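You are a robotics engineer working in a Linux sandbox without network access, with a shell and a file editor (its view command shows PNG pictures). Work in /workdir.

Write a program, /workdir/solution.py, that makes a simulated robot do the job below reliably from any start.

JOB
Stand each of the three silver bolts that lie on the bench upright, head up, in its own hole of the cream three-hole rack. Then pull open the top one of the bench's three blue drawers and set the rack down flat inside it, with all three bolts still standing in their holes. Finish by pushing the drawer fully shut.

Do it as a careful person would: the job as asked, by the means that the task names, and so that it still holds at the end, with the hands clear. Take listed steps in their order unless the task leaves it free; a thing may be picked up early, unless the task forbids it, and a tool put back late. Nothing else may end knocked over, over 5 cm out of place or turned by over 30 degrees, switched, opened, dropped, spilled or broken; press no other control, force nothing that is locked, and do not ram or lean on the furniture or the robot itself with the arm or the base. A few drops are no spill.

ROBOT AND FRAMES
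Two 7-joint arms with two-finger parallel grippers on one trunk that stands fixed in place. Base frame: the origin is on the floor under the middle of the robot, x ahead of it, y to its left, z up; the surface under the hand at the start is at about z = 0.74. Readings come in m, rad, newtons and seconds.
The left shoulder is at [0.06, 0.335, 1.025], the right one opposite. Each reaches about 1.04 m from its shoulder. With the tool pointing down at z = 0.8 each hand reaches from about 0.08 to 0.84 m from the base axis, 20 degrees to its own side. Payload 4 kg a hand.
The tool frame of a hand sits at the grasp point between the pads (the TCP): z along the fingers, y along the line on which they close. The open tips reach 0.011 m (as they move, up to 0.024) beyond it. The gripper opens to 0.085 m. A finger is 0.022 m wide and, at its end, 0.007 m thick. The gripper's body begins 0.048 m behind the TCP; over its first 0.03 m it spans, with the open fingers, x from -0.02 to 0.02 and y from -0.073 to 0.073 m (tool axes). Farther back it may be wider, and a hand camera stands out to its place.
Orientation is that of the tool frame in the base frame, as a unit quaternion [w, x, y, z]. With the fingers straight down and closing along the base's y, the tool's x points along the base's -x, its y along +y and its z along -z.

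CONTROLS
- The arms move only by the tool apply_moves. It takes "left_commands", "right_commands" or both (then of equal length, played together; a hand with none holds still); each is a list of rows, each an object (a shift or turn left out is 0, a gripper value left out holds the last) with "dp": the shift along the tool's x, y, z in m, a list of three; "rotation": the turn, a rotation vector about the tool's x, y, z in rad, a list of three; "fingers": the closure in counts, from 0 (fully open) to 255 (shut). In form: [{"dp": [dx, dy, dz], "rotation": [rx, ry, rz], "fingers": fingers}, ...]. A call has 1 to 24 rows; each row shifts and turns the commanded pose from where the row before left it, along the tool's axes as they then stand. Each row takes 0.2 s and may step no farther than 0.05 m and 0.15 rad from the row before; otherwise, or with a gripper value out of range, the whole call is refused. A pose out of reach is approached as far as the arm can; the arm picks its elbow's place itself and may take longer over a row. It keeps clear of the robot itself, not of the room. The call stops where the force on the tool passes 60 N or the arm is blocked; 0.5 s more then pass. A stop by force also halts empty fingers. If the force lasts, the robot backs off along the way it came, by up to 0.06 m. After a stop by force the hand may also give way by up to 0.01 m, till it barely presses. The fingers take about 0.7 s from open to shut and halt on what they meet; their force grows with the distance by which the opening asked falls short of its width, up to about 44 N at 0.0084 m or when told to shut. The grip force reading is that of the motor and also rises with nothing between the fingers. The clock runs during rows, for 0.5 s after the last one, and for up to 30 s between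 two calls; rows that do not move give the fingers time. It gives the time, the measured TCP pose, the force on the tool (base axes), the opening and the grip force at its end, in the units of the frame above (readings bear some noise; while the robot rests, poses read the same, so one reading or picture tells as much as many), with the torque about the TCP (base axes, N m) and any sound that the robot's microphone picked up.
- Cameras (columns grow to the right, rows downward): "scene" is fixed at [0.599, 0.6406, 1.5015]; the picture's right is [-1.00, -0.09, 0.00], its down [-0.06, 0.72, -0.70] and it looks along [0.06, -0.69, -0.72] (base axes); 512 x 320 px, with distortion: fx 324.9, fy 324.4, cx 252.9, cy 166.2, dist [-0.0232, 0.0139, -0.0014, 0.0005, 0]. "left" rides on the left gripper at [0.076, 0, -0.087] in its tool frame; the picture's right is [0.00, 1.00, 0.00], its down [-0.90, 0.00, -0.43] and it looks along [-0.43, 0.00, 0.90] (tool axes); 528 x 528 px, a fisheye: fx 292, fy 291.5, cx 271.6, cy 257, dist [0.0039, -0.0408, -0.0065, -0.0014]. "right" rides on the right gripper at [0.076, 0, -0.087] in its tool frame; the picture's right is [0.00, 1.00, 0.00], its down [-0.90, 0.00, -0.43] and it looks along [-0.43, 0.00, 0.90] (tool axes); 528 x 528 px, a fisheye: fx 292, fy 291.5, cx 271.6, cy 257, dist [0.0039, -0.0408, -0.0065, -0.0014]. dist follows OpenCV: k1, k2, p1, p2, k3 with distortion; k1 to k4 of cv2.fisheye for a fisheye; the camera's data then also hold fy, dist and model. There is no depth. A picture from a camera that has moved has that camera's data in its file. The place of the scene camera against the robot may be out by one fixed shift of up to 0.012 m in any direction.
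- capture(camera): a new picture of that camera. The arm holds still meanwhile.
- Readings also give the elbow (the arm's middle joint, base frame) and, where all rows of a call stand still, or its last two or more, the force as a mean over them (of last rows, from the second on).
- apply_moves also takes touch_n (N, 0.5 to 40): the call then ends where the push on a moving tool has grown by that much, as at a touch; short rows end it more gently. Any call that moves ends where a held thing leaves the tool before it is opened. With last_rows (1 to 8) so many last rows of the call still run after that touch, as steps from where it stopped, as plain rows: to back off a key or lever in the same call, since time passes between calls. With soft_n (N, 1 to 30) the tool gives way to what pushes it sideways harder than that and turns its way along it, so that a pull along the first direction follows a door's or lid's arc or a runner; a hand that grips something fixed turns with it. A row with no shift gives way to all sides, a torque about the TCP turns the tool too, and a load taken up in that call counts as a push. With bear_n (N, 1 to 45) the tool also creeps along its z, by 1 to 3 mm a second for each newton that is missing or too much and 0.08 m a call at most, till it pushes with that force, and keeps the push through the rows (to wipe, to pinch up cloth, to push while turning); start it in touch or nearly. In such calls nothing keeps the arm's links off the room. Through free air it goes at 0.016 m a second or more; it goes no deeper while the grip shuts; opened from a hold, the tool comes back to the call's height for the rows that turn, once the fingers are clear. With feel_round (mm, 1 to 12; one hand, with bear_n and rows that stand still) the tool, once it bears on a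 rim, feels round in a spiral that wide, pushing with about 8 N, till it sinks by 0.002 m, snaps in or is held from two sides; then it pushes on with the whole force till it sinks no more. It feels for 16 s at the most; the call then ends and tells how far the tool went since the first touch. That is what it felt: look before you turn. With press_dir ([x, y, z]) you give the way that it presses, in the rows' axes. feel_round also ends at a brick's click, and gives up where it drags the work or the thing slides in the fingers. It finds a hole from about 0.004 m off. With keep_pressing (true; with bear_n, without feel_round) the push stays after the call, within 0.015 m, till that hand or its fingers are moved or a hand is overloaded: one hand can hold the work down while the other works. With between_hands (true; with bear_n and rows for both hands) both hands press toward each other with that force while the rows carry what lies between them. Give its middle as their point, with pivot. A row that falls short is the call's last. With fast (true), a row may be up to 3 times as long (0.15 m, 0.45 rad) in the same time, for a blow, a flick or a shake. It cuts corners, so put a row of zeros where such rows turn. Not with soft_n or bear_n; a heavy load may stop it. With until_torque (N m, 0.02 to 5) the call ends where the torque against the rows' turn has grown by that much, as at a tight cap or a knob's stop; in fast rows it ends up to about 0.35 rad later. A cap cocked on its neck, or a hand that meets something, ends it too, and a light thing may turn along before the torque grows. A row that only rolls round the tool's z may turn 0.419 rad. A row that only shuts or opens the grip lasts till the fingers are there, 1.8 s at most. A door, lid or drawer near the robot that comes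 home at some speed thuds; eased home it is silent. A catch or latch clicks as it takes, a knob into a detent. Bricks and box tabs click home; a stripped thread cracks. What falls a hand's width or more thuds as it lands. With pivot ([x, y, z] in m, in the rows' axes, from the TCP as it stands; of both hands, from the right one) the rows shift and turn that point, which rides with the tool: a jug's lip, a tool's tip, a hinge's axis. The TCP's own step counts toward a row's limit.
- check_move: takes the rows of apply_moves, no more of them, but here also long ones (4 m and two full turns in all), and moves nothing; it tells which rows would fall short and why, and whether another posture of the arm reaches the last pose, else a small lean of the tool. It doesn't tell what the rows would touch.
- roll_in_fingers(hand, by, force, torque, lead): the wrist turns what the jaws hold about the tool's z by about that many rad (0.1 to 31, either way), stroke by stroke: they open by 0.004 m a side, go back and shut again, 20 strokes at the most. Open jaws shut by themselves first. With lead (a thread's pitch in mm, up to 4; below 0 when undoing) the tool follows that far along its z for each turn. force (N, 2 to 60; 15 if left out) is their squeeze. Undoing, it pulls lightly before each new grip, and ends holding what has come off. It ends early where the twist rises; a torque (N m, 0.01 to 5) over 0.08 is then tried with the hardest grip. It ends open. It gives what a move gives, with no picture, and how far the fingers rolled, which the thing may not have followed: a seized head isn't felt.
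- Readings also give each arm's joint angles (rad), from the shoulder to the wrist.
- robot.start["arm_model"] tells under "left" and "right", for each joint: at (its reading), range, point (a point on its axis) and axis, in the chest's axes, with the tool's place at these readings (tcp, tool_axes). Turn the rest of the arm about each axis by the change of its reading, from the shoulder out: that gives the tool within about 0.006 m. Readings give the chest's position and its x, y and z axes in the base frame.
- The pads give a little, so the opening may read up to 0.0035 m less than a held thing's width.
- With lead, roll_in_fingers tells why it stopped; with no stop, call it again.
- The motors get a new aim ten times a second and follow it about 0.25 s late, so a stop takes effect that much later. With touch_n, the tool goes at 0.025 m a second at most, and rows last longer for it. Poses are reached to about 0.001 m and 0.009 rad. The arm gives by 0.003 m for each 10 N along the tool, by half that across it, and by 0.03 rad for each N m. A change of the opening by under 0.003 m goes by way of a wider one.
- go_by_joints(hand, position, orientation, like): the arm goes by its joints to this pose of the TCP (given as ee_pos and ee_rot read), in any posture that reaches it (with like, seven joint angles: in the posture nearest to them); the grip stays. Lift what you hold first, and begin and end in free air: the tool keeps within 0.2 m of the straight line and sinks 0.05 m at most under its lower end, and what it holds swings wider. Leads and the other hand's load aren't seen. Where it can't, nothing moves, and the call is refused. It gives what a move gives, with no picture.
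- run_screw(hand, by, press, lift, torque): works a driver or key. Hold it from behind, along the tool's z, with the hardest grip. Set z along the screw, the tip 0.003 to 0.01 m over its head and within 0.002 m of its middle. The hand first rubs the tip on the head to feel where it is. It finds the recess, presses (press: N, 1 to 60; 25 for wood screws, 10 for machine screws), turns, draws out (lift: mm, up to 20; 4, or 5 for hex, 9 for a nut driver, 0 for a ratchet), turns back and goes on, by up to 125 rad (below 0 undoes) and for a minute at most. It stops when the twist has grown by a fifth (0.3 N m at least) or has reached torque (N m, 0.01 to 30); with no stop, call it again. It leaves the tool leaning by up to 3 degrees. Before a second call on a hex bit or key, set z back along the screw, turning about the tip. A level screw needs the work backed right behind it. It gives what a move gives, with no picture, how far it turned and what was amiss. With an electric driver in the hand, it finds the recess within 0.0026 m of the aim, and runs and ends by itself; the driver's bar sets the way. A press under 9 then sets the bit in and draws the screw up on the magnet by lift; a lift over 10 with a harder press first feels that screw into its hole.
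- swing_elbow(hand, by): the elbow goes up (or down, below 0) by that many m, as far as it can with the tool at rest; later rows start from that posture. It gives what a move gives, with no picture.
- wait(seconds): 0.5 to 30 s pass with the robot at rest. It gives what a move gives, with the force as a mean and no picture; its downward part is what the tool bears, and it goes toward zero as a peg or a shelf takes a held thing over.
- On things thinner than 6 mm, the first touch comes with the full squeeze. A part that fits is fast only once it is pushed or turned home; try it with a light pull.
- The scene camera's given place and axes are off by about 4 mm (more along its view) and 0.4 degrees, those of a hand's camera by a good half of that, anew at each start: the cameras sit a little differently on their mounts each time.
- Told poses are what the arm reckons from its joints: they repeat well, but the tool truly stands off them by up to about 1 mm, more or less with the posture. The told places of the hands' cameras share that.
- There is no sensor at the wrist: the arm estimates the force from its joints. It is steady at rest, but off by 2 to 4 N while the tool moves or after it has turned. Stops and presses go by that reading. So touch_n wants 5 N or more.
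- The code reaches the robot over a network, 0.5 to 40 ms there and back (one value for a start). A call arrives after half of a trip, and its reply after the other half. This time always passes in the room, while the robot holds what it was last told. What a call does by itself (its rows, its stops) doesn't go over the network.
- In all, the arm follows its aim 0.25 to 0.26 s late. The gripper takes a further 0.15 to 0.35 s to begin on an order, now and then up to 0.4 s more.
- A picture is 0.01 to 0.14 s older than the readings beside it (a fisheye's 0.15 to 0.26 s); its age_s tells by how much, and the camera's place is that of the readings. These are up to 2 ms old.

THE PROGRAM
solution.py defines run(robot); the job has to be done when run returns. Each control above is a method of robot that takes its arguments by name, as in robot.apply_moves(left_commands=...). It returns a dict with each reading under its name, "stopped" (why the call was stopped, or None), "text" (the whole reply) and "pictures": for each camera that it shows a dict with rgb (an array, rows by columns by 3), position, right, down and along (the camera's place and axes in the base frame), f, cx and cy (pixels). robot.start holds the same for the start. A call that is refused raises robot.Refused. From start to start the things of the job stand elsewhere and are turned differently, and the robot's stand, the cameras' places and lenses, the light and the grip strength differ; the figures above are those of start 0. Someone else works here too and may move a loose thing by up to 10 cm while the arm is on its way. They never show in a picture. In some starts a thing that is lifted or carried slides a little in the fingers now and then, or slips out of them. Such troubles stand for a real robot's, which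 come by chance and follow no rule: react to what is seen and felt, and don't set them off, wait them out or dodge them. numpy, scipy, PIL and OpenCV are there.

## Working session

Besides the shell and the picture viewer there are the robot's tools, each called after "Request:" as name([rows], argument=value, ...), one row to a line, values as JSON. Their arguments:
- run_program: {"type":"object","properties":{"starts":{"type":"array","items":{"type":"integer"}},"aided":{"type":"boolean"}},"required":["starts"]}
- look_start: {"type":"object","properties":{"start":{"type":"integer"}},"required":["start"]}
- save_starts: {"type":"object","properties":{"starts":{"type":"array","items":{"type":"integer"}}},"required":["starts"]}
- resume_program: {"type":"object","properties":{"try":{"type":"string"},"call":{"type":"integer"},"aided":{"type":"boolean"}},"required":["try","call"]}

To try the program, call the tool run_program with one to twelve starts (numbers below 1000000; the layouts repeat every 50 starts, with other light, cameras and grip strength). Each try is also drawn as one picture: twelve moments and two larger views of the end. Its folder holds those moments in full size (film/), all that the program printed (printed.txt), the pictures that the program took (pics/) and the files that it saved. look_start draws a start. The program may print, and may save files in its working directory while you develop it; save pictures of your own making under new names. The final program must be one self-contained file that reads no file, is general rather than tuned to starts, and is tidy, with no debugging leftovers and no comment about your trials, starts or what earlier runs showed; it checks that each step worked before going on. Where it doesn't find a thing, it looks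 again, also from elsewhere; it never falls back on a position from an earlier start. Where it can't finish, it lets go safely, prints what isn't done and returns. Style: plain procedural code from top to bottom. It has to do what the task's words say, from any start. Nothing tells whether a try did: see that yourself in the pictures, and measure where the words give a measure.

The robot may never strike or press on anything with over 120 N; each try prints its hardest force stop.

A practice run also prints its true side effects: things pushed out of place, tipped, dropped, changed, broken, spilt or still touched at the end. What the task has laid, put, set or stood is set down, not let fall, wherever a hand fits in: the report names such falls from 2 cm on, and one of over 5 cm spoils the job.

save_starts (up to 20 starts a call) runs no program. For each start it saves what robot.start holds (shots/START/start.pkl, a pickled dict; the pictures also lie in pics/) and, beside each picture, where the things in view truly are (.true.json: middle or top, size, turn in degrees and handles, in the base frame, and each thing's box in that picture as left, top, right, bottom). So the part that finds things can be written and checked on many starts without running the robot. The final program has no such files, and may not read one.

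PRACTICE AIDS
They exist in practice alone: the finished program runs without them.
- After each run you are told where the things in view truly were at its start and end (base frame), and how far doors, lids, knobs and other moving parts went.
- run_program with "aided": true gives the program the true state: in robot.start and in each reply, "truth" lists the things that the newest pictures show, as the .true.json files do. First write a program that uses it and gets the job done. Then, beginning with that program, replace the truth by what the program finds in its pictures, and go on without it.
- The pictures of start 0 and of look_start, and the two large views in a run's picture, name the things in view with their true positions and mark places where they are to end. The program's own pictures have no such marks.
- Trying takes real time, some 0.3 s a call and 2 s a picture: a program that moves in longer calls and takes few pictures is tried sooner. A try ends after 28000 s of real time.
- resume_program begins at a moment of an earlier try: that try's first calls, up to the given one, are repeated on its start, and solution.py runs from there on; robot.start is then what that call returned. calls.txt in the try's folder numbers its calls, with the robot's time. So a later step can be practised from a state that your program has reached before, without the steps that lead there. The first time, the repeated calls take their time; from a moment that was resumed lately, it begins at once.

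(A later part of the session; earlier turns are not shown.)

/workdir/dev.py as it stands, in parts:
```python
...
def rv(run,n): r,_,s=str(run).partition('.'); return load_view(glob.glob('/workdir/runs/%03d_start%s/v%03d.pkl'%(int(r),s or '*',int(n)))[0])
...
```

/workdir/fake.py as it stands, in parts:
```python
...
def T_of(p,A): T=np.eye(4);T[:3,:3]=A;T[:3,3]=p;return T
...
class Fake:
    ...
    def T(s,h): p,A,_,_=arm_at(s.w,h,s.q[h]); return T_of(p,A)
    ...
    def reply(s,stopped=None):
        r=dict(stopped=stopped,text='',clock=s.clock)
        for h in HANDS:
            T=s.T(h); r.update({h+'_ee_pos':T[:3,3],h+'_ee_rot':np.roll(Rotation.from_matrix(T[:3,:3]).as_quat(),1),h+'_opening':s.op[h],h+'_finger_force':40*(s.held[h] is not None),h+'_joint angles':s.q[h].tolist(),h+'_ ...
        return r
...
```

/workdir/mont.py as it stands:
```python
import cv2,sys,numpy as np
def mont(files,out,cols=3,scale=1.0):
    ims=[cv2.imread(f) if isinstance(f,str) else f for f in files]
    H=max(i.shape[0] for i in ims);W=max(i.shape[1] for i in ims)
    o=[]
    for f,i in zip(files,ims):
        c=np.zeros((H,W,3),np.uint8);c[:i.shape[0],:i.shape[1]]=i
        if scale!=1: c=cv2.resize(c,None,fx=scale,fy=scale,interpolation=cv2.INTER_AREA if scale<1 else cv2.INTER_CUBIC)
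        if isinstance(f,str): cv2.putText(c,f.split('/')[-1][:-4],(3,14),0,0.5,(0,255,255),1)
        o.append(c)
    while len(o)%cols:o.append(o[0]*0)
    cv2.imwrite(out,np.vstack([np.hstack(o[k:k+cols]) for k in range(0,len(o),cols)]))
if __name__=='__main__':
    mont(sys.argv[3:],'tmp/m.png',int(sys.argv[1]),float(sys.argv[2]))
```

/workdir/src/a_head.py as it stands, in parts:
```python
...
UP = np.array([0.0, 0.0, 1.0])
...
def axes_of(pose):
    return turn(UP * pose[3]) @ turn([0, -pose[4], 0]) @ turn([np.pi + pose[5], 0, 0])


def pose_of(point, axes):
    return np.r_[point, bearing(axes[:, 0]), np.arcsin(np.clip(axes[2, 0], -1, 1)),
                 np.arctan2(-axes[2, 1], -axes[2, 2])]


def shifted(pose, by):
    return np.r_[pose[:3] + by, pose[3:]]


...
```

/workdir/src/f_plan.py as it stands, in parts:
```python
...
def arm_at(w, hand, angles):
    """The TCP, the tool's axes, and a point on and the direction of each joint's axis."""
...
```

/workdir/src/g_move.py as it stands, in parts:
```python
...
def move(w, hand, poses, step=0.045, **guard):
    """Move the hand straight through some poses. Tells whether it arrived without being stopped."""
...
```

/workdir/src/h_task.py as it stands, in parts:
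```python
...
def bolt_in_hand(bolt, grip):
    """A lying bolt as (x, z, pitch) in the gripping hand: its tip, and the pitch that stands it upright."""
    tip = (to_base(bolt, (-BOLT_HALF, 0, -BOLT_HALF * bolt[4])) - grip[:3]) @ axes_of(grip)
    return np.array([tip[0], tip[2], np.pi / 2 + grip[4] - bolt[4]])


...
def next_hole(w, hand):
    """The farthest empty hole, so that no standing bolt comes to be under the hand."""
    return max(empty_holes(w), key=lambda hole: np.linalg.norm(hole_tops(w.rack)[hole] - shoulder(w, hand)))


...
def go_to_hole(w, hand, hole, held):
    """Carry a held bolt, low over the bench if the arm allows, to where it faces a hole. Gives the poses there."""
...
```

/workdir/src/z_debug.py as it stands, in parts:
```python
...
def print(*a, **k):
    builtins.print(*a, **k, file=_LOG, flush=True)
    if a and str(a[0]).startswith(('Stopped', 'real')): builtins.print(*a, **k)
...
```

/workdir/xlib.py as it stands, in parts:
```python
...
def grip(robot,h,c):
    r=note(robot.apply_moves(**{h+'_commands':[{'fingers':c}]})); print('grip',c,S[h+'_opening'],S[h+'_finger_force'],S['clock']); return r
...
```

```bash
cd /workdir && cat dev.py; cat fake.py; cat fk.sh; ls shots | tr '\n' ' '
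```

```text
import sys,pickle,json,time,glob,os
for f in sorted(glob.glob('/workdir/src/[a-y]_*.py')): exec(compile(open(f).read(),f,'exec'))
if 'hand_pose' not in globals():
    def hand_pose(w,hand):
        return pose_of(w.now[hand+"_ee_pos"],Rotation.from_quat(np.roll(w.now[hand+"_ee_rot"],-1)).as_matrix())
from mont import mont
def start_truth(i):
    T={};B={}
    for c in ['scene','left','right']:
        for t in json.load(open(f'shots/{i}/pics/000_{c}.true.json'))['things']:
            T[t['name']]=t
            if t['name']=='bolt': B[tuple(t['centre'])]=np.r_[t['centre'],np.radians(t['yaw']+180)]
    d=T['top bench drawer'];r=T['rotor rack']
    return np.r_[r['centre'][:2],.74,np.radians(r['yaw']+90)],np.r_[d['handles'][0][:2],0,bearing(-np.array(d['axis']))],list(B.values())
def start_views(i):
    s=pickle.load(open(f'shots/{i}/start.pkl','rb'))
    w=SimpleNamespace(now=s,mount={},mount_quality={h:.5 for h in HANDS})
    for h in HANDS: calibrate(w,make_view(w,h,s['pictures'][h]))
    return w,[make_view(w,c,p) for c,p in s['pictures'].items()]
def file_view(w,f,opening=0.0853):
    from cam import load
    p=load(f); c=f[:-4].split('_')[-1]
    if c in HANDS:
        A=np.array([p['right'],p['down'],p['along']]).T@np.array([[0,1,0],[-.903,0,-.43],[-.43,0,.903]])
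        w.now[c+'_ee_pos']=p['position']-A@[.076,0,-.087]; w.now[c+'_ee_rot']=np.roll(Rotation.from_matrix(A).as_quat(),1); w.now[c+'_opening']=opening
    return make_view(w,c,p)
def load_view(f):
    d=pickle.load(open(f,'rb')); d['rgb']=cv2.imdecode(d['rgb'],1).astype(np.float32)
    d['clear']=np.unpackbits(d['clear'])[:d['rgb'].shape[0]*d['rgb'].shape[1]].reshape(d['rgb'].shape[:2]).astype(np.float32)
    v=SimpleNamespace(**d); v.w=SimpleNamespace(**v.state); v.file=f
    if v.camera in HANDS and hasattr(v,'told_eye') and v.n>1:
        k=(os.path.dirname(f),v.camera)
        if k not in _M:
            v0=load_view(k[0]+'/v%03d.pkl'%HANDS.index(v.camera)); A=axes_of(v0.pose)
            w=SimpleNamespace(mount={v.camera:np.r_[(v0.told_eye-v0.pose[:3])@A,turn_between(A,v0.told_axes)]},mount_quality={v.camera:0}); calibrate(w,mounted(v0,w.mount[v.camera])); _M[k]=w.mount[v.camera]
        v=mounted(v,_M[k])
    return v
_M={}
def all_views(pat='*',tag=None):
    for f in sorted(glob.glob(f'/workdir/runs/{pat}/v*.pkl')):
        if tag and not set(tag.split())&set(pickle.load(open(f,'rb'))['tag']): continue
        yield load_view(f)
def vid(v): a=v.file.split('/'); return '%d.%s:%d'%(int(a[-2][:3]),a[-2].split('start')[1],v.n)
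def rv(run,n): r,_,s=str(run).partition('.'); return load_view(glob.glob('/workdir/runs/%03d_start%s/v%03d.pkl'%(int(r),s or '*',int(n)))[0])
def bgr(v): return np.ascontiguousarray(v.rgb[...,::-1]).astype(np.uint8)
def true_rack(v):
    for t in v.truth:
        if t['name']=='rotor rack' and 'centre' in t: return np.r_[t['centre'][:2],t['centre'][2]-.02,np.radians(t['yaw']+90)]
def true_bolts(v,lying=True):
    out=[]
    for t in v.truth:
        if t['name']=='bolt' and 'centre' in t and t['tilt']<40 and t['centre'][2]<.765: out.append(np.r_[t['centre'],np.radians(t['yaw']+180)])
    return out
"""Kinematic stand-in robot for planner tests.  usage: fake.py [-v] [-rSEED] starts..."""
import os; os.environ['OMP_NUM_THREADS']=os.environ['OPENBLAS_NUM_THREADS']='1'
exec(open('/workdir/dev.py').read())
import functools, collections, traceback, warnings
warnings.filterwarnings('ignore')
V='-v' in sys.argv
SEED=next((int(a[2:]) for a in sys.argv if a.startswith('-r')),None)
class Refused(Exception): pass
def T_of(p,A): T=np.eye(4);T[:3,:3]=A;T[:3,3]=p;return T
def T_place(p): return T_of(p[:3],turn(UP*p[3]))
def place_T(T): return np.r_[T[:3,3],bearing(T[:3,0])]
class Fake:
    Refused=Refused
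    def __init__(s,i):
        s.start=pickle.load(open(f'shots/{i}/start.pkl','rb'))
        rack,s.bench,bolts=start_truth(i)
        rng=np.random.default_rng(i+1000*(SEED or 0))
        s.rng=rng
        def ok(b,others):
            l=to_local(rack,b[:3]); return max(abs(l[0])-.125,abs(l[1])-.045)>.04 and all(np.linalg.norm(b[:2]-o[:2])>.065 for o in others)
        if SEED is not None:
            rack=np.r_[to_base(s.bench,(rng.uniform(.11,.235),rng.uniform(-.28,.17),.74)),rng.uniform(0,6.3)]; bolts=[]
        while len(bolts)<3:
            b=np.r_[to_base(s.bench,(rng.uniform(.05,.265),rng.uniform(-.47,.05),.747)),rng.uniform(0,6.3)]
            if ok(b,bolts) and np.linalg.norm(b[:2])<1.0: bolts.append(b)
        s.obj={'rack':T_place(rack),**{k:T_place(np.r_[b[:2],.747,b[3]]) for k,b in enumerate(bolts)}}
        s.w=SimpleNamespace(chest=np.array(s.start['chest position']),arm={h:{k:np.array(v) for k,v in s.start['arm_model'][h].items()} for h in HANDS})
        s.q={h:np.array(s.start[h+'_joint angles']) for h in HANDS}; s.op=dict.fromkeys(HANDS,.0852); s.held=dict.fromkeys(HANDS)
        s.clock=0; s.pulled=0; s.inhole={}; s.n=collections.Counter(); s.high=0
    def T(s,h): p,A,_,_=arm_at(s.w,h,s.q[h]); return T_of(p,A)
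    def ik(s,h,T):
        q=s.q[h].copy(); L=s.w.arm[h]['range']
        for _ in range(12):
            p,A,P,D=arm_at(s.w,h,q); e=np.r_[T[:3,3]-p,np.cross(A.T,T[:3,:3].T).sum(0)/2]
            if abs(e).max()<1e-4: break
            J=np.c_[np.cross(D,p-P),D]; q=np.clip(q+J@np.linalg.solve(J.T@J+1e-4*np.eye(6),e),L[:,0],L[:,1])
        s.q[h]=q
    def reply(s,stopped=None):
        r=dict(stopped=stopped,text='',clock=s.clock)
        for h in HANDS:
            T=s.T(h); r.update({h+'_ee_pos':T[:3,3],h+'_ee_rot':np.roll(Rotation.from_matrix(T[:3,:3]).as_quat(),1),h+'_opening':s.op[h],h+'_finger_force':40*(s.held[h] is not None),h+'_joint angles':s.q[h].tolist(),h+'_wrist_force':[0,0,0]})
        return r
    def wait(s,seconds): s.clock+=seconds; return s.reply()
    def capture(s,camera): s.n['pic']+=1; return dict(pictures={camera:None},text='')
    def go_by_joints(s,hand,position,orientation,like):
        s.n['gbj'+'H'*(s.held[hand] is not None)]+=1; s.clock+=9; s.q[hand]=np.array(like); s.ik(hand,T_of(position,Rotation.from_quat(np.roll(orientation,-1)).as_matrix())); s.follow(hand); return s.reply()
    def follow(s,h):
        if s.held[h] is None: return
        k,G=s.held[h]; T=s.T(h)@G
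        if k=='handle':
            s.pulled=-to_local(s.bench,T[:3,3])[0]; return s.pulled<0
        s.obj[k]=T; l=to_local(s.bench,T[:3,3])
        if k!='rack': s.high=max(s.high,l[2]-.74); s.n['offbench']+=int(l[0]<.03); V and l[0]<.03 and print('   off',l.round(2),pose_of(s.T(h)[:3,3],s.T(h)[:3,:3])[3:].round(2))
        return l[2]<(.747 if k!='rack' else .74 if l[0]>.03 else DRAWER_FLOOR)
    def apply_moves(s,touch_n=None,**k):
        (h,rows),=[(a[:-9],b) for a,b in k.items() if a.endswith('_commands')]; s.clock+=.5; s.n['calls']+=1
        assert 1<=len(rows)<=24
        T=s.T(h)
        for r in rows:
            s.clock+=.2; assert np.linalg.norm(r.get('dp',0))<=.05 and np.linalg.norm(r.get('rotation',0))<=.15
            T=T@T_of(r.get('dp',0),turn(r.get('rotation',[0,0,0]))); s.ik(h,T)
            if s.follow(h) and touch_n: return s.reply('touch')
            if '-d' in sys.argv and s.held[h] and isinstance(s.held[h][0],int) and s.n['drop']<2 and not touch_n and s.rng.random()<(.15 if np.linalg.norm(T[:2,3]-s.rack()[:2])<.13 else .005):
                k=s.held[h][0]; s.held[h]=None; s.op[h]=0; s.n['drop']+=1
                for tr in range(999):
                    b=np.r_[s.obj[k][:2,3]+s.rng.normal(0,.04,2),.747,s.rng.uniform(0,6.3)]; P=to_base(b,np.outer(span(.028,.004),(1,0,0)))
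                    if .045<to_local(s.bench,b[:3])[0]<.3 and min(np.linalg.norm((P-t)[:,:2],axis=1).min() for t in hole_tops(s.rack()))>.027 and all(np.linalg.norm(b[:2]-o[:2,3])>.04 for j,o in s.obj.items() if j not in(k,'rack')): break
                s.obj[k]=T_place(b); V and print('DROP',to_local(s.rack(),b[:3]).round(3),np.degrees(b[3]-s.rack()[3])); return s.reply('left')
            if 'fingers' in r:
                s.clock+=.7; s.op[h]=.0853*(1-r['fingers']/255)
                if r['fingers']==255:
                    c={**{k:v for k,v in s.obj.items() if k not in s.inhole.values()},'handle':T_place(np.r_[to_base(s.bench,(-s.pulled,0,HANDLE_Z)),0])}
                    k=min(c,key=lambda k:np.linalg.norm(c[k][:3,3]-T[:3,3]))
                    if np.linalg.norm(c[k][:3,3]-T[:3,3])<(.06 if k!='rack' else .11):
                        s.held[h]=(k,np.linalg.inv(s.T(h))@c[k]); s.op[h]={'handle':.0115,'rack':.0395}.get(k,.0097 if abs(c[k][:3,0]@T[:3,1])<.7 else .057)
                elif s.held[h]:
                    k=s.held[h][0]; s.held[h]=None
                    if k=='rack': s.obj[k]=T_place(s.rack())
                    if isinstance(k,int) and s.obj[k][2,0]<.9: s.obj[k][2,3]=.747
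                    if isinstance(k,int) and s.obj[k][2,0]>.9:
                        d=np.linalg.norm((hole_tops(s.rack())-s.obj[k][:3,3])[:,:2],axis=1); assert d.min()<.01,d; s.inhole[d.argmin()]=k
        return s.reply()
    def rack(s): p=place_T(s.obj['rack']); p[2]=.74 if p[2]>.7 else DRAWER_FLOOR; return p
def make_view(w,camera,picture): w.mount[camera]=np.r_[.076,0,-.087,0,0,0]; return SimpleNamespace(eye=None,camera=camera,pose=hand_pose(w,camera) if camera in HANDS else None)
def mounted(v,m): return v
def calibrate(w,v): pass
def find_rack(*a): return R.rack()
def fit_rack(*a): return R.rack(),1
def spot_drawer(*a): return R.bench.copy()
def fit_drawer(*a): return np.r_[to_base(R.bench,(-max(R.pulled,0),0,0)),R.bench[3]]
def find_bolts(w,view,*a): return [lying(w,T[:3,3],bearing(T[:3,0])) for k,T in R.obj.items() if k!='rack' and k not in R.inhole.values() and np.linalg.norm(T[:2,3]-view.pose[:2])<.45]
def standing_bolts(v,r): return [k in R.inhole for k in range(3)]
def see_held_bolt(v,held): return held
if os.path.exists('fake_extra.py'): exec(open('fake_extra.py').read())
def _f(x):
    if isinstance(x, np.ndarray): return '[' + ' '.join('%.3g' % round(v, 3) for v in x.ravel()[:7]) + ']' if x.size <= 7 else '<%s>' % (x.shape,)
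    if isinstance(x, (list, tuple)): return '(' + ' '.join(_f(v) for v in (x if len(x) <= 4 else [*x[:1], '..%d..' % len(x), *x[-2:]])) + ')'
    if isinstance(x, SimpleNamespace) or callable(x) or hasattr(x, '__next__'): return ''
    return '%.3g'%x if isinstance(x,float) else str(x)
def _log(n):
    f=globals()[n]
    def g(*a,**k):
        if V and n not in('move','change_posture'): print('%.0f >'%R.clock,n,*map(_f,a))
        t=time.process_time(); r=f(*a,**k)
        if n!='move': R.n[n[:9]]+=1
        elif not r and not k: R.n['SHORT']+=1
        if V and (n!='move' or (not r and not k)): print('%.0f <'%R.clock,n,*(map(_f,a) if n in('move','change_posture') else ()),_f(r),'cpu %.1f'%(time.process_time()-t))
        return r
    globals()[n]=g
for n in 'move change_posture stand_bolt fetch_bolt shift_rack grip_rack slide_drawer'.split(): _log(n)
import io,contextlib
if __name__=='__main__':
  for i in [int(a) for a in sys.argv[1:] if a.isdigit()]:
    R=Fake(i); t=time.process_time(); o=io.StringIO()
    try:
        with contextlib.redirect_stdout(sys.stdout if V else o): run(R)
    except Exception as e: traceback.print_exc() if V else print(i,'EXC',repr(e)[:100],[(f.name,f.lineno) for f in traceback.extract_tb(e.__traceback__)][-3:])
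    good=len(R.inhole)==3 and R.rack()[2]<.7 and R.pulled<.003
    print(i,'OK ' if good else 'BAD','t%.0f cpu%.0f hi%.2f'%(R.clock,time.process_time()-t,R.high),' '.join(f'{k}={v}' for k,v in sorted(R.n.items()) if v and (k,v) not in(('stand_bol',3),('slide_dra',2),('grip_rack',1)) and k not in('calls','pic','change_po')),[l[9:50] for l in o.getvalue().split('\n') if 'Stopped' in l] or '',flush=True)
#!/bin/bash
(timeout 570 python3 fake.py $@ $(seq 0 2 39) > tmp/f0.txt 2>&1 &  timeout 570 python3 fake.py $@ $(seq 1 2 39) > tmp/f1.txt 2>&1; wait); cat tmp/f0.txt tmp/f1.txt | sort -n > tmp/f.txt
echo OK $(grep -c OK tmp/f.txt) bring $(grep -c shift_rac tmp/f.txt) fetch $(grep -c fetch tmp/f.txt) off $(grep -c offbench tmp/f.txt) gbjH $(grep -c gbjH tmp/f.txt) short $(grep -c SHORT tmp/f.txt) drag $(grep -c drag tmp/f.txt); grep -v OK tmp/f.txt | head -8
0 1 10 11 12 13 14 15 16 17 18 19 2 20 21 22 23 24 25 26 27 28 29 3 30 31 32 33 34 35 36 37 38 39 4 5 6 7 8 9 
```

```bash
cd /workdir && cat > tmp/t20.py <<'E'
import sys; sys.argv=['x']
src=open('fake.py').read().split("if __name__")[0]; exec(src)
R=Fake(1); s=R.start
v=rv('15.51',12)
w=SimpleNamespace(robot=R,now=dict(s),chest=R.w.chest,arm=R.w.arm,parked=set(),**v.state)
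R.q['left']=np.array([0.18, 0.87, 0.32, 1.55, -0.13, 0.65, 2.24]); grip=np.array([0.6198,0.3864,0.7674,4.17,-0.19,0])
R.ik('left',T_of(grip[:3],axes_of(grip))); w.now.update(R.reply())
bolt=np.array([0.6244,0.394,0.747,4.17,0.07]); w.bolts=w.bolts[1:]
held=bolt_in_hand(bolt,grip)
move(w,'left',[shifted(grip,UP*.03)])
ik=R.ik
def ik2(h,T):
    ik(h,T); P=arm_at(R.w,h,R.q[h])[2]; print(pose_of(T[:3,3],T[:3,:3]).round(2),R.q[h].round(2),P[3].round(2))
R.ik=ik2
p=go_to_hole(w,'left',next_hole(w,'left'),held)
print(p); move(w,'left',[p[1]])
print(w.arm['left']['range'])
E
python3 tmp/t20.py | awk 'NR%2==0 || NR>38'
```

```text
[ 0.62  0.39  0.84 -2.11 -0.19  0.  ] [ 0.19  0.75  0.35  1.51 -0.11  0.8   2.24] [0.34 0.28 1.33]
[ 0.63  0.4   0.84 -1.85 -0.19  0.  ] [ 0.21  0.82  0.43  1.4  -0.16  0.91  2.03] [0.36 0.27 1.31]
[ 0.65  0.41  0.84 -1.59 -0.19  0.  ] [ 0.2   0.89  0.5   1.27 -0.22  1.03  1.82] [0.38 0.27 1.29]
[ 0.66  0.43  0.84 -1.32 -0.19  0.  ] [ 0.18  0.96  0.56  1.12 -0.28  1.17  1.6 ] [0.4  0.27 1.26]
[ 0.67  0.44  0.84 -1.06 -0.19  0.  ] [ 0.14  1.04  0.61  0.96 -0.34  1.31  1.38] [0.42 0.29 1.24]
[ 0.69  0.46  0.84 -0.79 -0.19  0.  ] [ 0.07  1.12  0.64  0.77 -0.41  1.46  1.13] [0.44 0.31 1.21]
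[ 0.68  0.47  0.84 -0.53 -0.19  0.  ] [ 0.03  1.15  0.67  0.71 -0.46  1.53  0.91] [0.45 0.32 1.19]
[ 0.68  0.48  0.84 -0.27 -0.19  0.  ] [-0.01  1.17  0.7   0.66 -0.52  1.59  0.68] [0.45 0.34 1.18]
[ 0.67  0.49  0.84 -0.   -0.19  0.  ] [-0.06  1.18  0.72  0.63 -0.57  1.63  0.46] [0.45 0.36 1.18]
[ 0.67  0.5   0.84  0.26 -0.19  0.  ] [-0.1   1.19  0.73  0.63 -0.63  1.65  0.24] [0.45 0.37 1.18]
[ 0.66  0.52  0.84  0.53 -0.19  0.  ] [-0.13  1.18  0.75  0.65 -0.68  1.65  0.03] [0.45 0.39 1.18]
[0.66 0.55 0.84 0.53 0.06 0.  ] [-0.02  1.01  0.79  1.1  -0.69  1.22  0.22] [0.42 0.35 1.25]
[ 0.65  0.59  0.85  0.53  0.3  -0.  ] [ 0.01  0.88  0.77  1.43 -0.79  0.81  0.43] [0.39 0.33 1.29]
[ 0.64  0.63  0.85  0.53  0.55 -0.  ] [-0.12  0.76  0.53  1.69 -1.05  0.35  0.82] [0.35 0.37 1.33]
[ 0.63  0.66  0.85  0.53  0.8  -0.  ] [-0.98  0.87 -0.7   1.86 -0.88 -0.5   1.18] [0.23 0.6  1.3 ]
       0.        ]), array([0.70148348, 0.70263845, 0.82485849, 0.52630663, 1.31079633,
       0.        ]), array([0.68419012, 0.69259158, 0.84479515, 0.52630663, 1.31079633,
[ 0.65  0.67  0.85  0.53  0.93 -0.  ] [-1.03  1.   -0.79  1.88 -0.6  -0.69  1.02] [0.23 0.63 1.26]
[ 0.68  0.69  0.83  0.53  1.18 -0.  ] [-1.06  1.25 -0.84  1.86 -0.17 -0.99  0.89] [0.25 0.68 1.16]
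[0.7  0.7  0.82 0.53 1.31 0.  ] [-1.05  1.36 -0.83  1.8   0.02 -1.1   0.84] [0.26 0.69 1.12]
[[-3.05433  3.05433]
 [-2.19911  2.19911]
 [-3.05433  3.05433]
 [ 0.03491  2.53073]
 [-3.05433  3.05433]
 [-2.04204  2.04204]
 [-3.05433  3.05433]]
```

```bash
cd /workdir && cat src/c_cam.py src/d_rack.py src/e_bolt.py
```

```text
# ---------------------------------------------------------------- pictures

def project(view, points):
    """The pixels (column, row) at which a view shows points of the base frame."""
    x, y, z = np.moveaxis((np.asarray(points) - view.eye) @ view.axes, -1, 0)
    k = view.dist
    if view.fisheye:
        radius = np.hypot(x, y) + 1e-12
        angle = np.arctan2(radius, z)
        square = np.minimum(angle, 1.2) ** 2
        scale = angle * (1 + square * (k[0] + square * (k[1] + square * (k[2] + square * k[3])))) / radius
        u, v = x * scale, y * scale
    else:
        x, y = (np.where(z > 0.01, c / np.maximum(z, 0.01), 9) for c in (x, y))
        square = x * x + y * y
        scale = 1 + np.polyval([k[4], k[1], k[0], 0], np.minimum(square, 2))
        u = x * scale + 2 * k[2] * x * y + k[3] * (square + 2 * x * x)
        v = y * scale + 2 * k[3] * x * y + k[2] * (square + 2 * y * y)
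    return np.stack([u, v], -1) * view.focal + view.centre


def seen_at(view, points, height):
    """Where a view's lines of sight through points cross a level plane."""
    rays = points - view.eye
    return view.eye + rays * (height - view.eye[2]) / rays[..., 2:]


def pixels(image, uv):
    """An image's values at a table of pixel positions; zero outside it."""
    return cv2.remap(np.asarray(image, np.float32), np.clip(uv, -9, 9999).astype(np.float32), None, cv2.INTER_LINEAR)


def sample(view, image, points):
    return pixels(image, project(view, points))


def mounted(view, mount):
    """A hand's view with its camera at a mount: a place and a rotation vector in the tool frame."""
    axes = axes_of(view.pose)
    return SimpleNamespace(**{**vars(view), "eye": view.pose[:3] + axes @ mount[:3], "axes": axes @ turn(mount[3:])})


def hide(view, balls):
    """The view's mask of clear pixels without those that some balls in the base frame cover."""
    clear = view.clear.copy()
    sizes = view.focal[0] * balls[:, 3] / np.linalg.norm(balls[:, :3] - view.eye, axis=1)
    for (u, v), size in zip(project(view, balls[:, :3]), sizes):
        cv2.circle(clear, (int(u), int(v)), int(size), 0, -1)
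    return clear


def make_view(w, camera, picture):
    """A picture with its camera's data and a mask of the pixels that show the room."""
    view = SimpleNamespace(
        camera=camera, rgb=picture["rgb"].astype(np.float32), eye=np.array(picture["position"]),
        axes=np.array([picture["right"], picture["down"], picture["along"]]).T,
        focal=np.array([picture["f"], picture.get("fy", picture["f"])]),
        centre=np.array([picture["cx"], picture["cy"]]),
        dist=np.array(picture.get("dist", np.zeros(5))), fisheye=picture.get("model") == "fisheye")
    rows, columns = np.indices(view.rgb.shape[:2])
    view.clear = np.ones(rows.shape, np.float32)
    if camera in HANDS:
        view.pose = hand_pose(w, camera)
        axes = axes_of(view.pose)
        told = np.r_[(view.eye - view.pose[:3]) @ axes, turn_between(axes, view.axes)]
        view = mounted(view, w.mount.setdefault(camera, told))
        view.clear[np.hypot(columns - view.centre[0], rows - view.centre[1]) > view.focal[0]] = 0
        balls = hand_balls(w.now[camera + "_opening"]) + (0, 0, 0, 0.004)
        view.clear = hide(view, balls_at(view.pose, balls[balls[:, 2] > -0.09]))
    return view


def ramp(value, low, high):
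    return np.clip((value - low) / (high - low), 0, 1)


def creaminess(view):
    r, g, b = np.moveaxis(cv2.GaussianBlur(view.rgb, (0, 0), 0.8) + 1, -1, 0)
    return (ramp(r, 100, 135) * ramp((np.minimum(r, g) - b) / r, 0.015, 0.06) * ramp(b / r, 0.45, 0.58)
            * ramp(r / g, 0.86, 0.93))


def yellowness(rgb):
    return 1 - 2 * (rgb[..., 2] + 20) / (rgb[..., 0] + rgb[..., 1] + 40)


def blueness(view):
    r, g, b = np.moveaxis(cv2.GaussianBlur(view.rgb, (0, 0), 0.8) + 4, -1, 0)
    return ramp((b - r) / (b + r), 0.08, 0.18) * ramp((b - g) / (b + g), 0.02, 0.08)


def mean_under(image, shape, clear=None, least=0.6):
    """For every cell of a map, the mean of its clear cells under a shape laid on that cell."""
    kernel = (shape / shape.sum()).astype(np.float32)
    if clear is None:
        return cv2.filter2D(image, -1, kernel, borderType=cv2.BORDER_CONSTANT)
    return mean_under(image * clear, shape) / np.maximum(mean_under(clear, shape), least)


def turned_patch(half, step, yaw):
    """The coordinates of a square patch of map cells, along and across a yaw."""
    local = to_local(np.r_[0, 0, 0, yaw], grid(span(half, step), span(half, step), 0))
    return local[..., 0], local[..., 1]


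def peak(score):
    return np.unravel_index(score.argmax(), score.shape)


def along(segments, count):
    """Points spread over line segments, and the direction of the segment at each."""
    segments = np.asarray(segments, float)
    points = np.linspace(segments[:, 0], segments[:, 1], count, axis=1)
    return points.reshape(-1, 3), np.repeat(unit(segments[:, 1] - segments[:, 0]), count, axis=0)


def fit_edges(view, image, model, start, spread, reaches, contrast):
    """Adjust a model's parameters until its edges lie on those of the image.

    model(parameters, step) gives the pixels of the edge points, each moved by step along its edge.
    A grey image must be brighter to the left of an edge; in a colour image any change counts.
    Returns the parameters and which of the points ended on an edge.
    """
    values = np.array(start, float)
    for reach in reaches:
        uv = model(values, 0)
        tangent = unit(model(values, 1e-4) - uv)
        normal = tangent[:, ::-1] * [-1, 1]
        offsets = span(reach + 1, 0.25)
        lines = uv[:, None] + offsets[:, None] * normal[:, None]
        profile = np.mean([pixels(image, lines + k * tangent[:, None]) for k in (-1, 0, 1)], axis=0)
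        drop = profile[:, :-8] - profile[:, 8:]
        if drop.ndim == 3:
            drop = np.linalg.norm(drop, axis=-1)
        else:
            drop *= pixels(view.clear, lines[:, 4:-4])
        best = drop.argmax(axis=1)
        good = (drop.max(axis=1) > contrast) & (best > 0) & (best < drop.shape[1] - 1)
        found = uv + offsets[best + 4, None] * normal
        fit = least_squares(
            lambda x: np.r_[((model(x, 0) - found) * normal).sum(axis=1) * good, 0.3 * (x - start) / spread],
            values, loss="cauchy", f_scale=reach / 5, x_scale=spread)
        values = fit.x
    return values, good & (np.abs(fit.fun[:len(good)]) < 1.3)


def calibrate(w, view):
    """Find how a hand's camera sits on its mount from the outline of that hand's open gripper."""
    half = np.array(GRIPPER_OUTLINE) / 1000
    points, tangents = along(np.concatenate([half, half * [1, -1, 1]]), 7)
    axes = axes_of(view.pose)
    points, tangents = points @ axes.T + view.pose[:3], tangents @ axes.T
    image = cv2.GaussianBlur(view.rgb, (0, 0), 0.7)
    edges = np.sqrt(sum((cv2.Sobel(image, -1, k, 1 - k) ** 2).sum(axis=-1) for k in (0, 1))) / 8
    edges = cv2.GaussianBlur(edges / (cv2.GaussianBlur(edges, (0, 0), 4) + 2), (0, 0), 1)
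    shifts = list(itertools.product(span(0.007, 0.0007), span(0.007, 0.0007), span(0.012, 0.001))) @ view.axes.T
    shift = shifts[sample(view, edges, points - shifts[:, None]).mean(axis=1).argmax()]
    mount, on_edge = fit_edges(
        view, image, lambda x, step: project(mounted(view, x), points + step * tangents),
        shifted(w.mount[view.camera], shift @ axes), np.full(6, 0.004), (3, 2), 8)
    if on_edge.mean() > w.mount_quality[view.camera]:
        w.mount[view.camera], w.mount_quality[view.camera] = mount, on_edge.mean()


# ---------------------------------------------------------------- finding the rack and the drawer

def hole_tops(rack):
    return to_base(rack, [(x, 0, BOSS_TOP) for x in HOLES_X])


def rack_edges(view, rack, holes):
    """The rack's edges that a view can show, in the rack's frame: points, directions and kinds.

    The kinds are 0 for the plate's long sides, 1 for its ends and 2 for the rims of the given holes.
    """
    eye = to_local(rack, view.eye)
    corners = np.array([(-1, -1, 0), (1, -1, 0), (1, 1, 0), (-1, 1, 0), (-1, -1, 0)]) * (PLATE - 0.0004)
    parts = []
    for side in range(4):
        points, tangents = along([corners[side:side + 2]], 14 if side % 2 else 30)
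        facing = (eye - points[0]) @ np.cross(tangents[0], UP) > 0
        points[:, 2] = 0.0006 if facing else PLATE[2] - 0.0004
        sight = points + (eye - points) * np.linspace(0, BOSS_TOP / max(eye[2], 0.05), 12)[:, None, None]
        gaps = [np.hypot(sight[..., 0] - x, sight[..., 1]).min(axis=0) for x in HOLES_X]
        shown = np.min(gaps, axis=0) > BOSS_RADIUS + 0.002
        shown[[0, -1]] = False
        parts.append((points[shown], tangents[shown], np.full(shown.sum(), side % 2)))
    for hole in holes:
        parts.append((ring(HOLE_RADIUS) + (HOLES_X[hole], 0, BOSS_TOP), np.cross(ring(1), UP), np.full(16, 2)))
    points, tangents, kinds = (np.concatenate(part) for part in zip(*parts))
    shown = sample(view, view.clear, to_base(rack, points)[None])[0] > 0.9
    return points[shown], tangents[shown], kinds[shown]


def fit_rack(view, guess, holes=()):
    """The rack's exact place near a guess and the share of its outline found there, or None."""
    rgb = cv2.GaussianBlur(view.rgb, (0, 0), 0.7)
    image = rgb[..., 0] - 0.6 * rgb[..., 2] if guess[2] > FRONT_TOP else 250 * yellowness(rgb)
    wide = np.clip(0.012 * view.focal[0] / np.linalg.norm(guess[:3] - view.eye), 4, 16)
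    place = guess
    for reaches, rims in (((wide, wide / 2), ()), ((3, 2), holes)):
        points, tangents, kinds = rack_edges(view, place, rims)
        if (kinds == 0).sum() < 12 or (kinds > 0).sum() < 4:
            return None
        place, on_edge = fit_edges(
            view, image, lambda x, step: project(view, to_base(x, points + step * tangents)),
            place, np.array([0.05, 0.05, 1e-5, 0.3]), reaches, 12)
        place[2] = guess[2]
    share = min(on_edge[kinds == 0].mean(), on_edge[kinds > 0].mean())
    return (place, share) if share > 0.55 else None


def spot_rack(views, around, half):
    """The likeliest rough places of the rack within a square about a point, best first."""
    step = 0.01 if half > 0.4 else 0.005
    points = grid(around[0] + span(half, step), around[1] + span(half, step), around[2] + 0.012)
    maps = []
    for view in views:
        yellow = yellowness(view.rgb)
        cream = creaminess(view) if around[2] > FRONT_TOP else ramp(yellow - np.median(yellow), 0.03, 0.13)
        maps.append((sample(view, cream, points), sample(view, view.clear, points)))
    yaws = np.arange(36) * np.pi / 36
    scores = []
    for yaw in yaws:
        x, y = np.abs(turned_patch(0.17, step, yaw))
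        out = np.maximum(x - PLATE[0], y - PLATE[1])
        scores.append(sum(np.maximum(mean_under(cream, out < 0, clear)
                                     - mean_under(cream, (out > 0) & (out < 0.025), clear, 0.3), 0)
                          for cream, clear in maps))
    scores, places = np.array(scores), []
    while len(places) < 4 and scores.max() > 0.3:
        k, i, j = peak(scores)
        places.append(np.r_[points[i, j, :2], around[2], yaws[k]])
        scores[:, np.linalg.norm(points - points[i, j], axis=-1) < 0.06] = 0
    return places


def find_rack(views, around, half, holes=()):
    """The rack's place by the view that shows it best, or None."""
    for guess in spot_rack(views, around, half):
        fits = [(fit[1] + 0.3 * view.fisheye, fit[0]) for view in views if (fit := fit_rack(view, guess, holes))]
        if fits:
            return max(fits, key=lambda fit: fit[0])[1]
    return None


def spot_drawer(views, rack):
    """The rough place of the top drawer's handle, from an upright blue face below the rack, or None."""
    step = 0.0125
    floor = grid(rack[0] + span(0.85, step), rack[1] + span(0.85, step), 0)
    maps = []
    for view in views:
        blue = blueness(view) * view.clear
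        over, *under = (sample(view, blue, floor + UP * (FRONT_TOP - d)) for d in (-0.04, 0.02, 0.1, 0.2, 0.3, 0.4))
        maps.append((np.mean(under, axis=0) * (0.4 + 0.6 * under[0]) * (1 - over), np.mean(under, axis=0)))
    best, place = 0.4, None
    for yaw in bearing(rack) + span(2.0, 0.05):
        axes = turn(UP * yaw)
        x, y = np.abs(turned_patch(0.31, step, yaw))
        line, total = ramp(x, step, 0), 0
        for view, (face, blue) in zip(views, maps):
            score = (mean_under(face, line * (y < FRONT_HALF))
                     - 0.5 * mean_under(blue, line * (y > FRONT_HALF) * (y < 0.3)))
            total = total + np.maximum(score, 0) * ramp((floor - view.eye) @ axes[:, 0], 0.02, 0.15)
        behind, beside, _ = np.moveaxis((rack[:3] - floor) @ axes, -1, 0)
        total = total * ((behind > 0) & (behind < 0.4) & (np.abs(beside) < 0.55) & (floor @ axes[:, 0] > 0.25))
        if total.max() > best:
            best, place = total.max(), np.r_[floor[peak(total)] - FRONT_X * axes[:, 0], yaw]
    return place


def fit_drawer(view, guess):
    """The exact place of the top handle near a guess, from its bar and the outline of the drawer's front, or None."""
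    r, g, b = np.moveaxis(cv2.GaussianBlur(view.rgb, (0, 0), 1.0) + 10, -1, 0)
    bar = np.array([(0, -0.8 * HANDLE_HALF, HANDLE_Z), (0, 0.8 * HANDLE_HALF, HANDLE_Z)])
    over = unit(np.cross((0, 1, 0), to_local(guess, view.eye) - bar.mean(axis=0))) * HANDLE_WIDTH / 2
    corners = [(FRONT_X, side * FRONT_HALF, FRONT_TOP - drop) for side, drop in ((-1, 0.28), (-1, 0), (1, 0), (1, 0.28))]
    points, tangents = along([bar[::-1] + over, bar - over, *zip(corners, corners[1:])], 16)
    place, on_edge = fit_edges(
        view, 100 * (2 * b - r - g) / (2 * b + r + g),
        lambda x, step: project(view, to_base(x, points + step * tangents)),
        guess, np.array([0.1, 0.1, 1e-5, 0.3]), (28, 14, 6, 3), 2)
    on_edge = on_edge.reshape(5, -1)
    return place * (1, 1, 0, 1) if on_edge[:2].mean() > 0.3 and on_edge[2:].mean() > 0.4 else None


# ---------------------------------------------------------------- finding the bolts

def covered_by(view, solids):
    """A mask of the pixels that convex solids, each given by points on it, cover."""
    mask = np.zeros(view.clear.shape, np.uint8)
    for points in solids:
        cv2.fillConvexPoly(mask, cv2.convexHull(np.round(project(view, points)).astype(np.int32)), 1)
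    return mask > 0


def rack_mask(view, rack, margin):
    """The pixels that show the rack, made larger by a margin."""
    xs, ys = np.linspace(-1, 1, 11) * (PLATE[0] + margin), np.array([-1, 1]) * (PLATE[1] + margin)
    solids = [list(itertools.product(xs[k:k + 2], ys, (0, PLATE[2]))) for k in range(10)]
    solids += [np.vstack([ring(BOSS_RADIUS + margin) + (x, 0, z) for z in (0, BOSS_TOP)]) for x in HOLES_X]
    return covered_by(view, [to_base(rack, points) for points in solids])


def steel_map(w, view, points, step):
    """How much each point of a grid looks like steel: brighter than the bench, or less yellow than the rack.

    Also gives how far each point can be trusted: not if it is hidden, and half if the floor is behind it.
    """
    rgb = sample(view, cv2.GaussianBlur(view.rgb, (0, 0), 0.7), points)
    clear, inner, outer = (sample(view, mask, points) > 0.5 for mask in (
        view.clear, rack_mask(view, w.rack, -0.0015), rack_mask(view, w.rack, 0.0025)))
    on_bench = clear & (depth(w, seen_at(view, points, BENCH_Z)) > BENCH_EDGE + 0.004)
    ground = on_bench & ~outer
    if not ground.any():
        return np.zeros(clear.shape, np.float32), clear / 2
    red = np.where(ground, rgb[..., 0], np.median(rgb[ground, 0])).astype(np.uint8)
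    steel = ramp((rgb[..., 0] + 10) / (cv2.medianBlur(red, 2 * round(0.02 / step) + 1) + 10.0), 1.06, 1.45)
    if (inner & clear).sum() > 100:
        plain = ramp(yellowness(rgb) / np.median(yellowness(rgb[inner & clear])), 0.55, 0.3)
        steel = np.where(inner, plain, np.where(outer, steel * plain, steel))
    return (steel * on_bench).astype(np.float32), clear / 2 + on_bench / 2


def lying(w, point, yaw):
    """The place, with the slope of its axis, in which a bolt comes to rest on the bench or the rack's plate."""
    xs = np.linspace(-BOLT_HALF, BOLT_NECK, 11)
    on_rack = to_local(w.rack, to_base(np.r_[point[:3], yaw], np.outer(xs, (1, 0, 0))))
    zs = BENCH_Z + PLATE[2] * (np.abs(on_rack[:, :2]) < PLATE[:2] - 0.001).all(axis=1) + SHANK_WIDTH / 2
    zs[-1] += (HEAD_WIDTH - SHANK_WIDTH) / 2
    lines = [np.polyfit(xs[[i, j]], zs[[i, j]], 1) for i in range(7) for j in range(7, 11)]
    slope, height = max(lines, key=lambda line: np.polyval(line, xs[6:8].mean()))
    return np.r_[point[:2], height, yaw, slope]


def spot_bolts(w, view, around, half):
    """Rough places, either way round, of streaks of steel that are as long and as wide as a bolt."""
    step = 0.0015
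    points = grid(around[0] + span(half, step), around[1] + span(half, step), BENCH_Z + 0.008)
    steel, _ = steel_map(w, view, points, step)
    yaws, scores = np.arange(18) * np.pi / 18, []
    for yaw in yaws:
        x, y = turned_patch(0.048, step, yaw)
        inside = [(np.abs(x - middle) < 0.008) & (np.abs(y) < 0.003) for middle in (-0.017, 0, 0.017)]
        sides = [(np.abs(x) < 0.018) & (np.abs(y - side) < 0.0025) for side in (-0.011, 0.011)]
        ends = [(np.abs(x - end) < 0.003) & (np.abs(y) < 0.005) for end in (-0.038, 0.038)]
        inside, sides, ends = ([mean_under(steel, shape) for shape in shapes] for shapes in (inside, sides, ends))
        scores.append(np.min(inside, axis=0) - 0.7 * sum(sides) - 0.4 * sum(ends))
    scores, places = np.array(scores) * ((depth(w, points) > BENCH_EDGE) & (depth(w, points) < 0.45)), []
    while len(places) < 8 and scores.max() > 0.25:
        k, i, j = peak(scores)
        places.append(np.r_[points[i, j], yaws[k]])
        x, y, _ = np.abs(np.moveaxis(to_local(places[-1], points), -1, 0))
        scores[:, (x < 0.035) & (y < 0.009)] = 0
    return places


def fit_bolt(w, view, guess):
    """The exact place of a bolt near a guess, and how well its shape matches there (1 at best)."""
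    step, shine = 0.0008, 0.002
    patch = grid(span(0.055, step), span(0.035, step), shine)
    patch[..., 2] += guess[4] * patch[..., 0]
    steel, trust = steel_map(w, view, to_base(guess, patch), step)
    near = (np.abs(patch[..., 0]) < 0.041) & (np.abs(patch[..., 1]) < 0.014)
    steel, trust, patch = cv2.GaussianBlur(steel, (0, 0), 1)[near], trust[near], patch[near]
    eye = to_local(guess, view.eye)

    def shape(values):
        *shift, yaw, shank_half, head_half, head_aside, strength = values
        x, y, _ = to_local(np.r_[shift, 0, yaw], patch).T
        shank = np.max([-BOLT_HALF - x, x - BOLT_NECK - 0.003, np.abs(y) - shank_half], axis=0)
        x = x + 2 * shine * eye[0] / eye[2]
        head = np.max([BOLT_NECK - x, x - BOLT_HALF, np.abs(y - head_aside) - head_half], axis=0)
        return strength * ramp(np.minimum(shank, head), 0.0015, -0.0015)

    high = np.array([0.012, 0.008, 0.35, 0.0062, 0.012, 0.004, 1.1])
    low = np.r_[-high[:3], 0.0025, 0.0068, -0.004, 0.4]
    fit = least_squares(lambda values: (shape(values) - steel) * trust, (low + high) / 2, bounds=(low, high),
                        x_scale=high - low, max_nfev=20)
    match = 1 - (fit.fun ** 2).sum() / (shape(fit.x) ** 2).sum() - 2 * (trust == 0).mean()
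    return lying(w, to_base(guess, (*fit.x[:2], 0)), guess[3] + fit.x[2]), match


def rated_bolts(w, view, around, half):
    """All that may be a lying bolt within a square about a point, as (match, place)."""
    for spot in spot_bolts(w, view, around, half):
        point = seen_at(view, spot[:3], lying(w, spot, spot[3])[2])
        bolt, match = max((fit_bolt(w, view, lying(w, point, spot[3] + flip)) for flip in (0, np.pi)),
                          key=lambda fit: fit[1])
        colour = sample(view, view.rgb, to_base(bolt, grid(span(0.02, 0.002), [0], 0.002))).mean(axis=(0, 1))
        if yellowness(colour) < 0.3 and depth(w, bolt[:3]) > BENCH_EDGE:
            yield match, bolt


def find_bolts(w, view, around, half, least):
    """The lying bolts near a point whose shape matches at least so well, best first."""
    rated = sorted(rated_bolts(w, view, around, half), key=lambda entry: -entry[0])
    return [bolt for match, bolt in rated if match > least]


def standing_bolts(view, rack):
    """For each hole, whether a steel head stands over it and spoils its round outline; None if it is out of sight."""
    rgb, filled = cv2.GaussianBlur(view.rgb, (0, 0), 0.8), []
    plate = np.median(rgb[rack_mask(view, rack, -0.002) & (view.clear > 0)], axis=0)
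    plain = ramp(yellowness(rgb) / yellowness(plate), 0.75, 0.45)
    patch = grid(span(0.02, 0.001), span(0.02, 0.001), 0)
    radius = np.linalg.norm(patch, axis=-1)
    disc = patch[radius < 0.0165][None]
    empty = ramp(np.linalg.norm(disc[0], axis=1), HOLE_RADIUS - 0.002, HOLE_RADIUS + 0.002)
    for top in hole_tops(rack):
        head = top + UP * (PLATE[2] + 2 * BOLT_HALF - BOSS_TOP)
        steel = mean_under(sample(view, plain, patch + head), radius < 0.007)[radius < 0.011].max()
        likeness = max(np.corrcoef(sample(view, rgb[..., 2], disc + top + shift)[0], empty)[0, 1]
                       for shift in patch[radius < 0.0016])
        shown = (unit(view.eye - top)[2] > 0.7
                 and min(sample(view, view.clear, disc + point).mean() for point in (top, head)) > 0.9)
        filled.append(bool(steel > 0.5 and likeness < 0.93) if shown else None)
    return filled
```

```bash
cd /workdir && for s in 29 31 32 35; do awk '/>slide_drawer  0$/{f=1} f' runs/015_start$s/log.txt | grep "NOTE\|touch_n': 14\|set_fingers.* 0 ->\|DRAWERERR" | sed 's/ q \[[^]]*\]//' | cut -c1-330; echo; done
```

```text
 275.4  set_fingers  left 0 -> 0.0115 
       NOTE 283.2 heard: thud
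 283.2  move  left ([0.7787 0.0009 0.6493 0.7813 -0.0085 -0.8938]) 0.0015 {'touch_n': 14} -> False  at [0.7734 0.0066 0.6494 0.7832 -0.0062 -0.8977] F [-0.6, 1.1, 2.4] ['heard: thud', "stopped in row 19 (left hand): the force on the tool changed by as much as was asked; the commanded pose now lies on the row's line, as far along
       DRAWERERR v26 [0.0324 0.7901] 0.0 0.0

 253.7  set_fingers  left 0 -> 0.0116 
       NOTE 261.3 heard: thud
 262.6  move  left ([0.7426 0.0347 0.6499 0.7928 -0.005 -0.8951]) 0.0015 {'touch_n': 14} -> True  at [0.7379 0.0393 0.65 0.7941 -0.0047 -0.8924] F [-10.5, 3.9, 5.9] [None]
       DRAWERERR v24 [-2.416 -1.74] -0.1 0.0

 224.4  set_fingers  left 0 -> 0.0115 
       NOTE 232.1 heard: thud
 232.1  move  left ([0.7094 0.0011 0.6491 0.7868 -0.0029 -0.897]) 0.0015 {'touch_n': 14} -> False  at [0.7033 0.007 0.6492 0.7865 -0.0036 -0.8987] F [-3.0, 0.2, 4.4] ['heard: thud', "stopped in row 19 (left hand): the force on the tool changed by as much as was asked; the commanded pose now lies on the row's line, as far along a
       DRAWERERR v22 [0.6938 0.3619] 0.0 0.0

 258.0  set_fingers  left 0 -> 0.0115 
 265.7  move  left ([0.7792 0.0711 0.649 0.782 -0.0044 -0.9003]) 0.0015 {'touch_n': 14} -> False  at [0.7737 0.0768 0.6493 0.7837 -0.0052 -0.9] F [-0.9, 1.5, 0.5] ["stopped in row 19 (left hand): the force on the tool changed by as much as was asked; the commanded pose now lies on the row's line, as far along as t", "stopped in 
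       DRAWERERR v24 [-0.4448 0.9604] 0.1 -0.0
```

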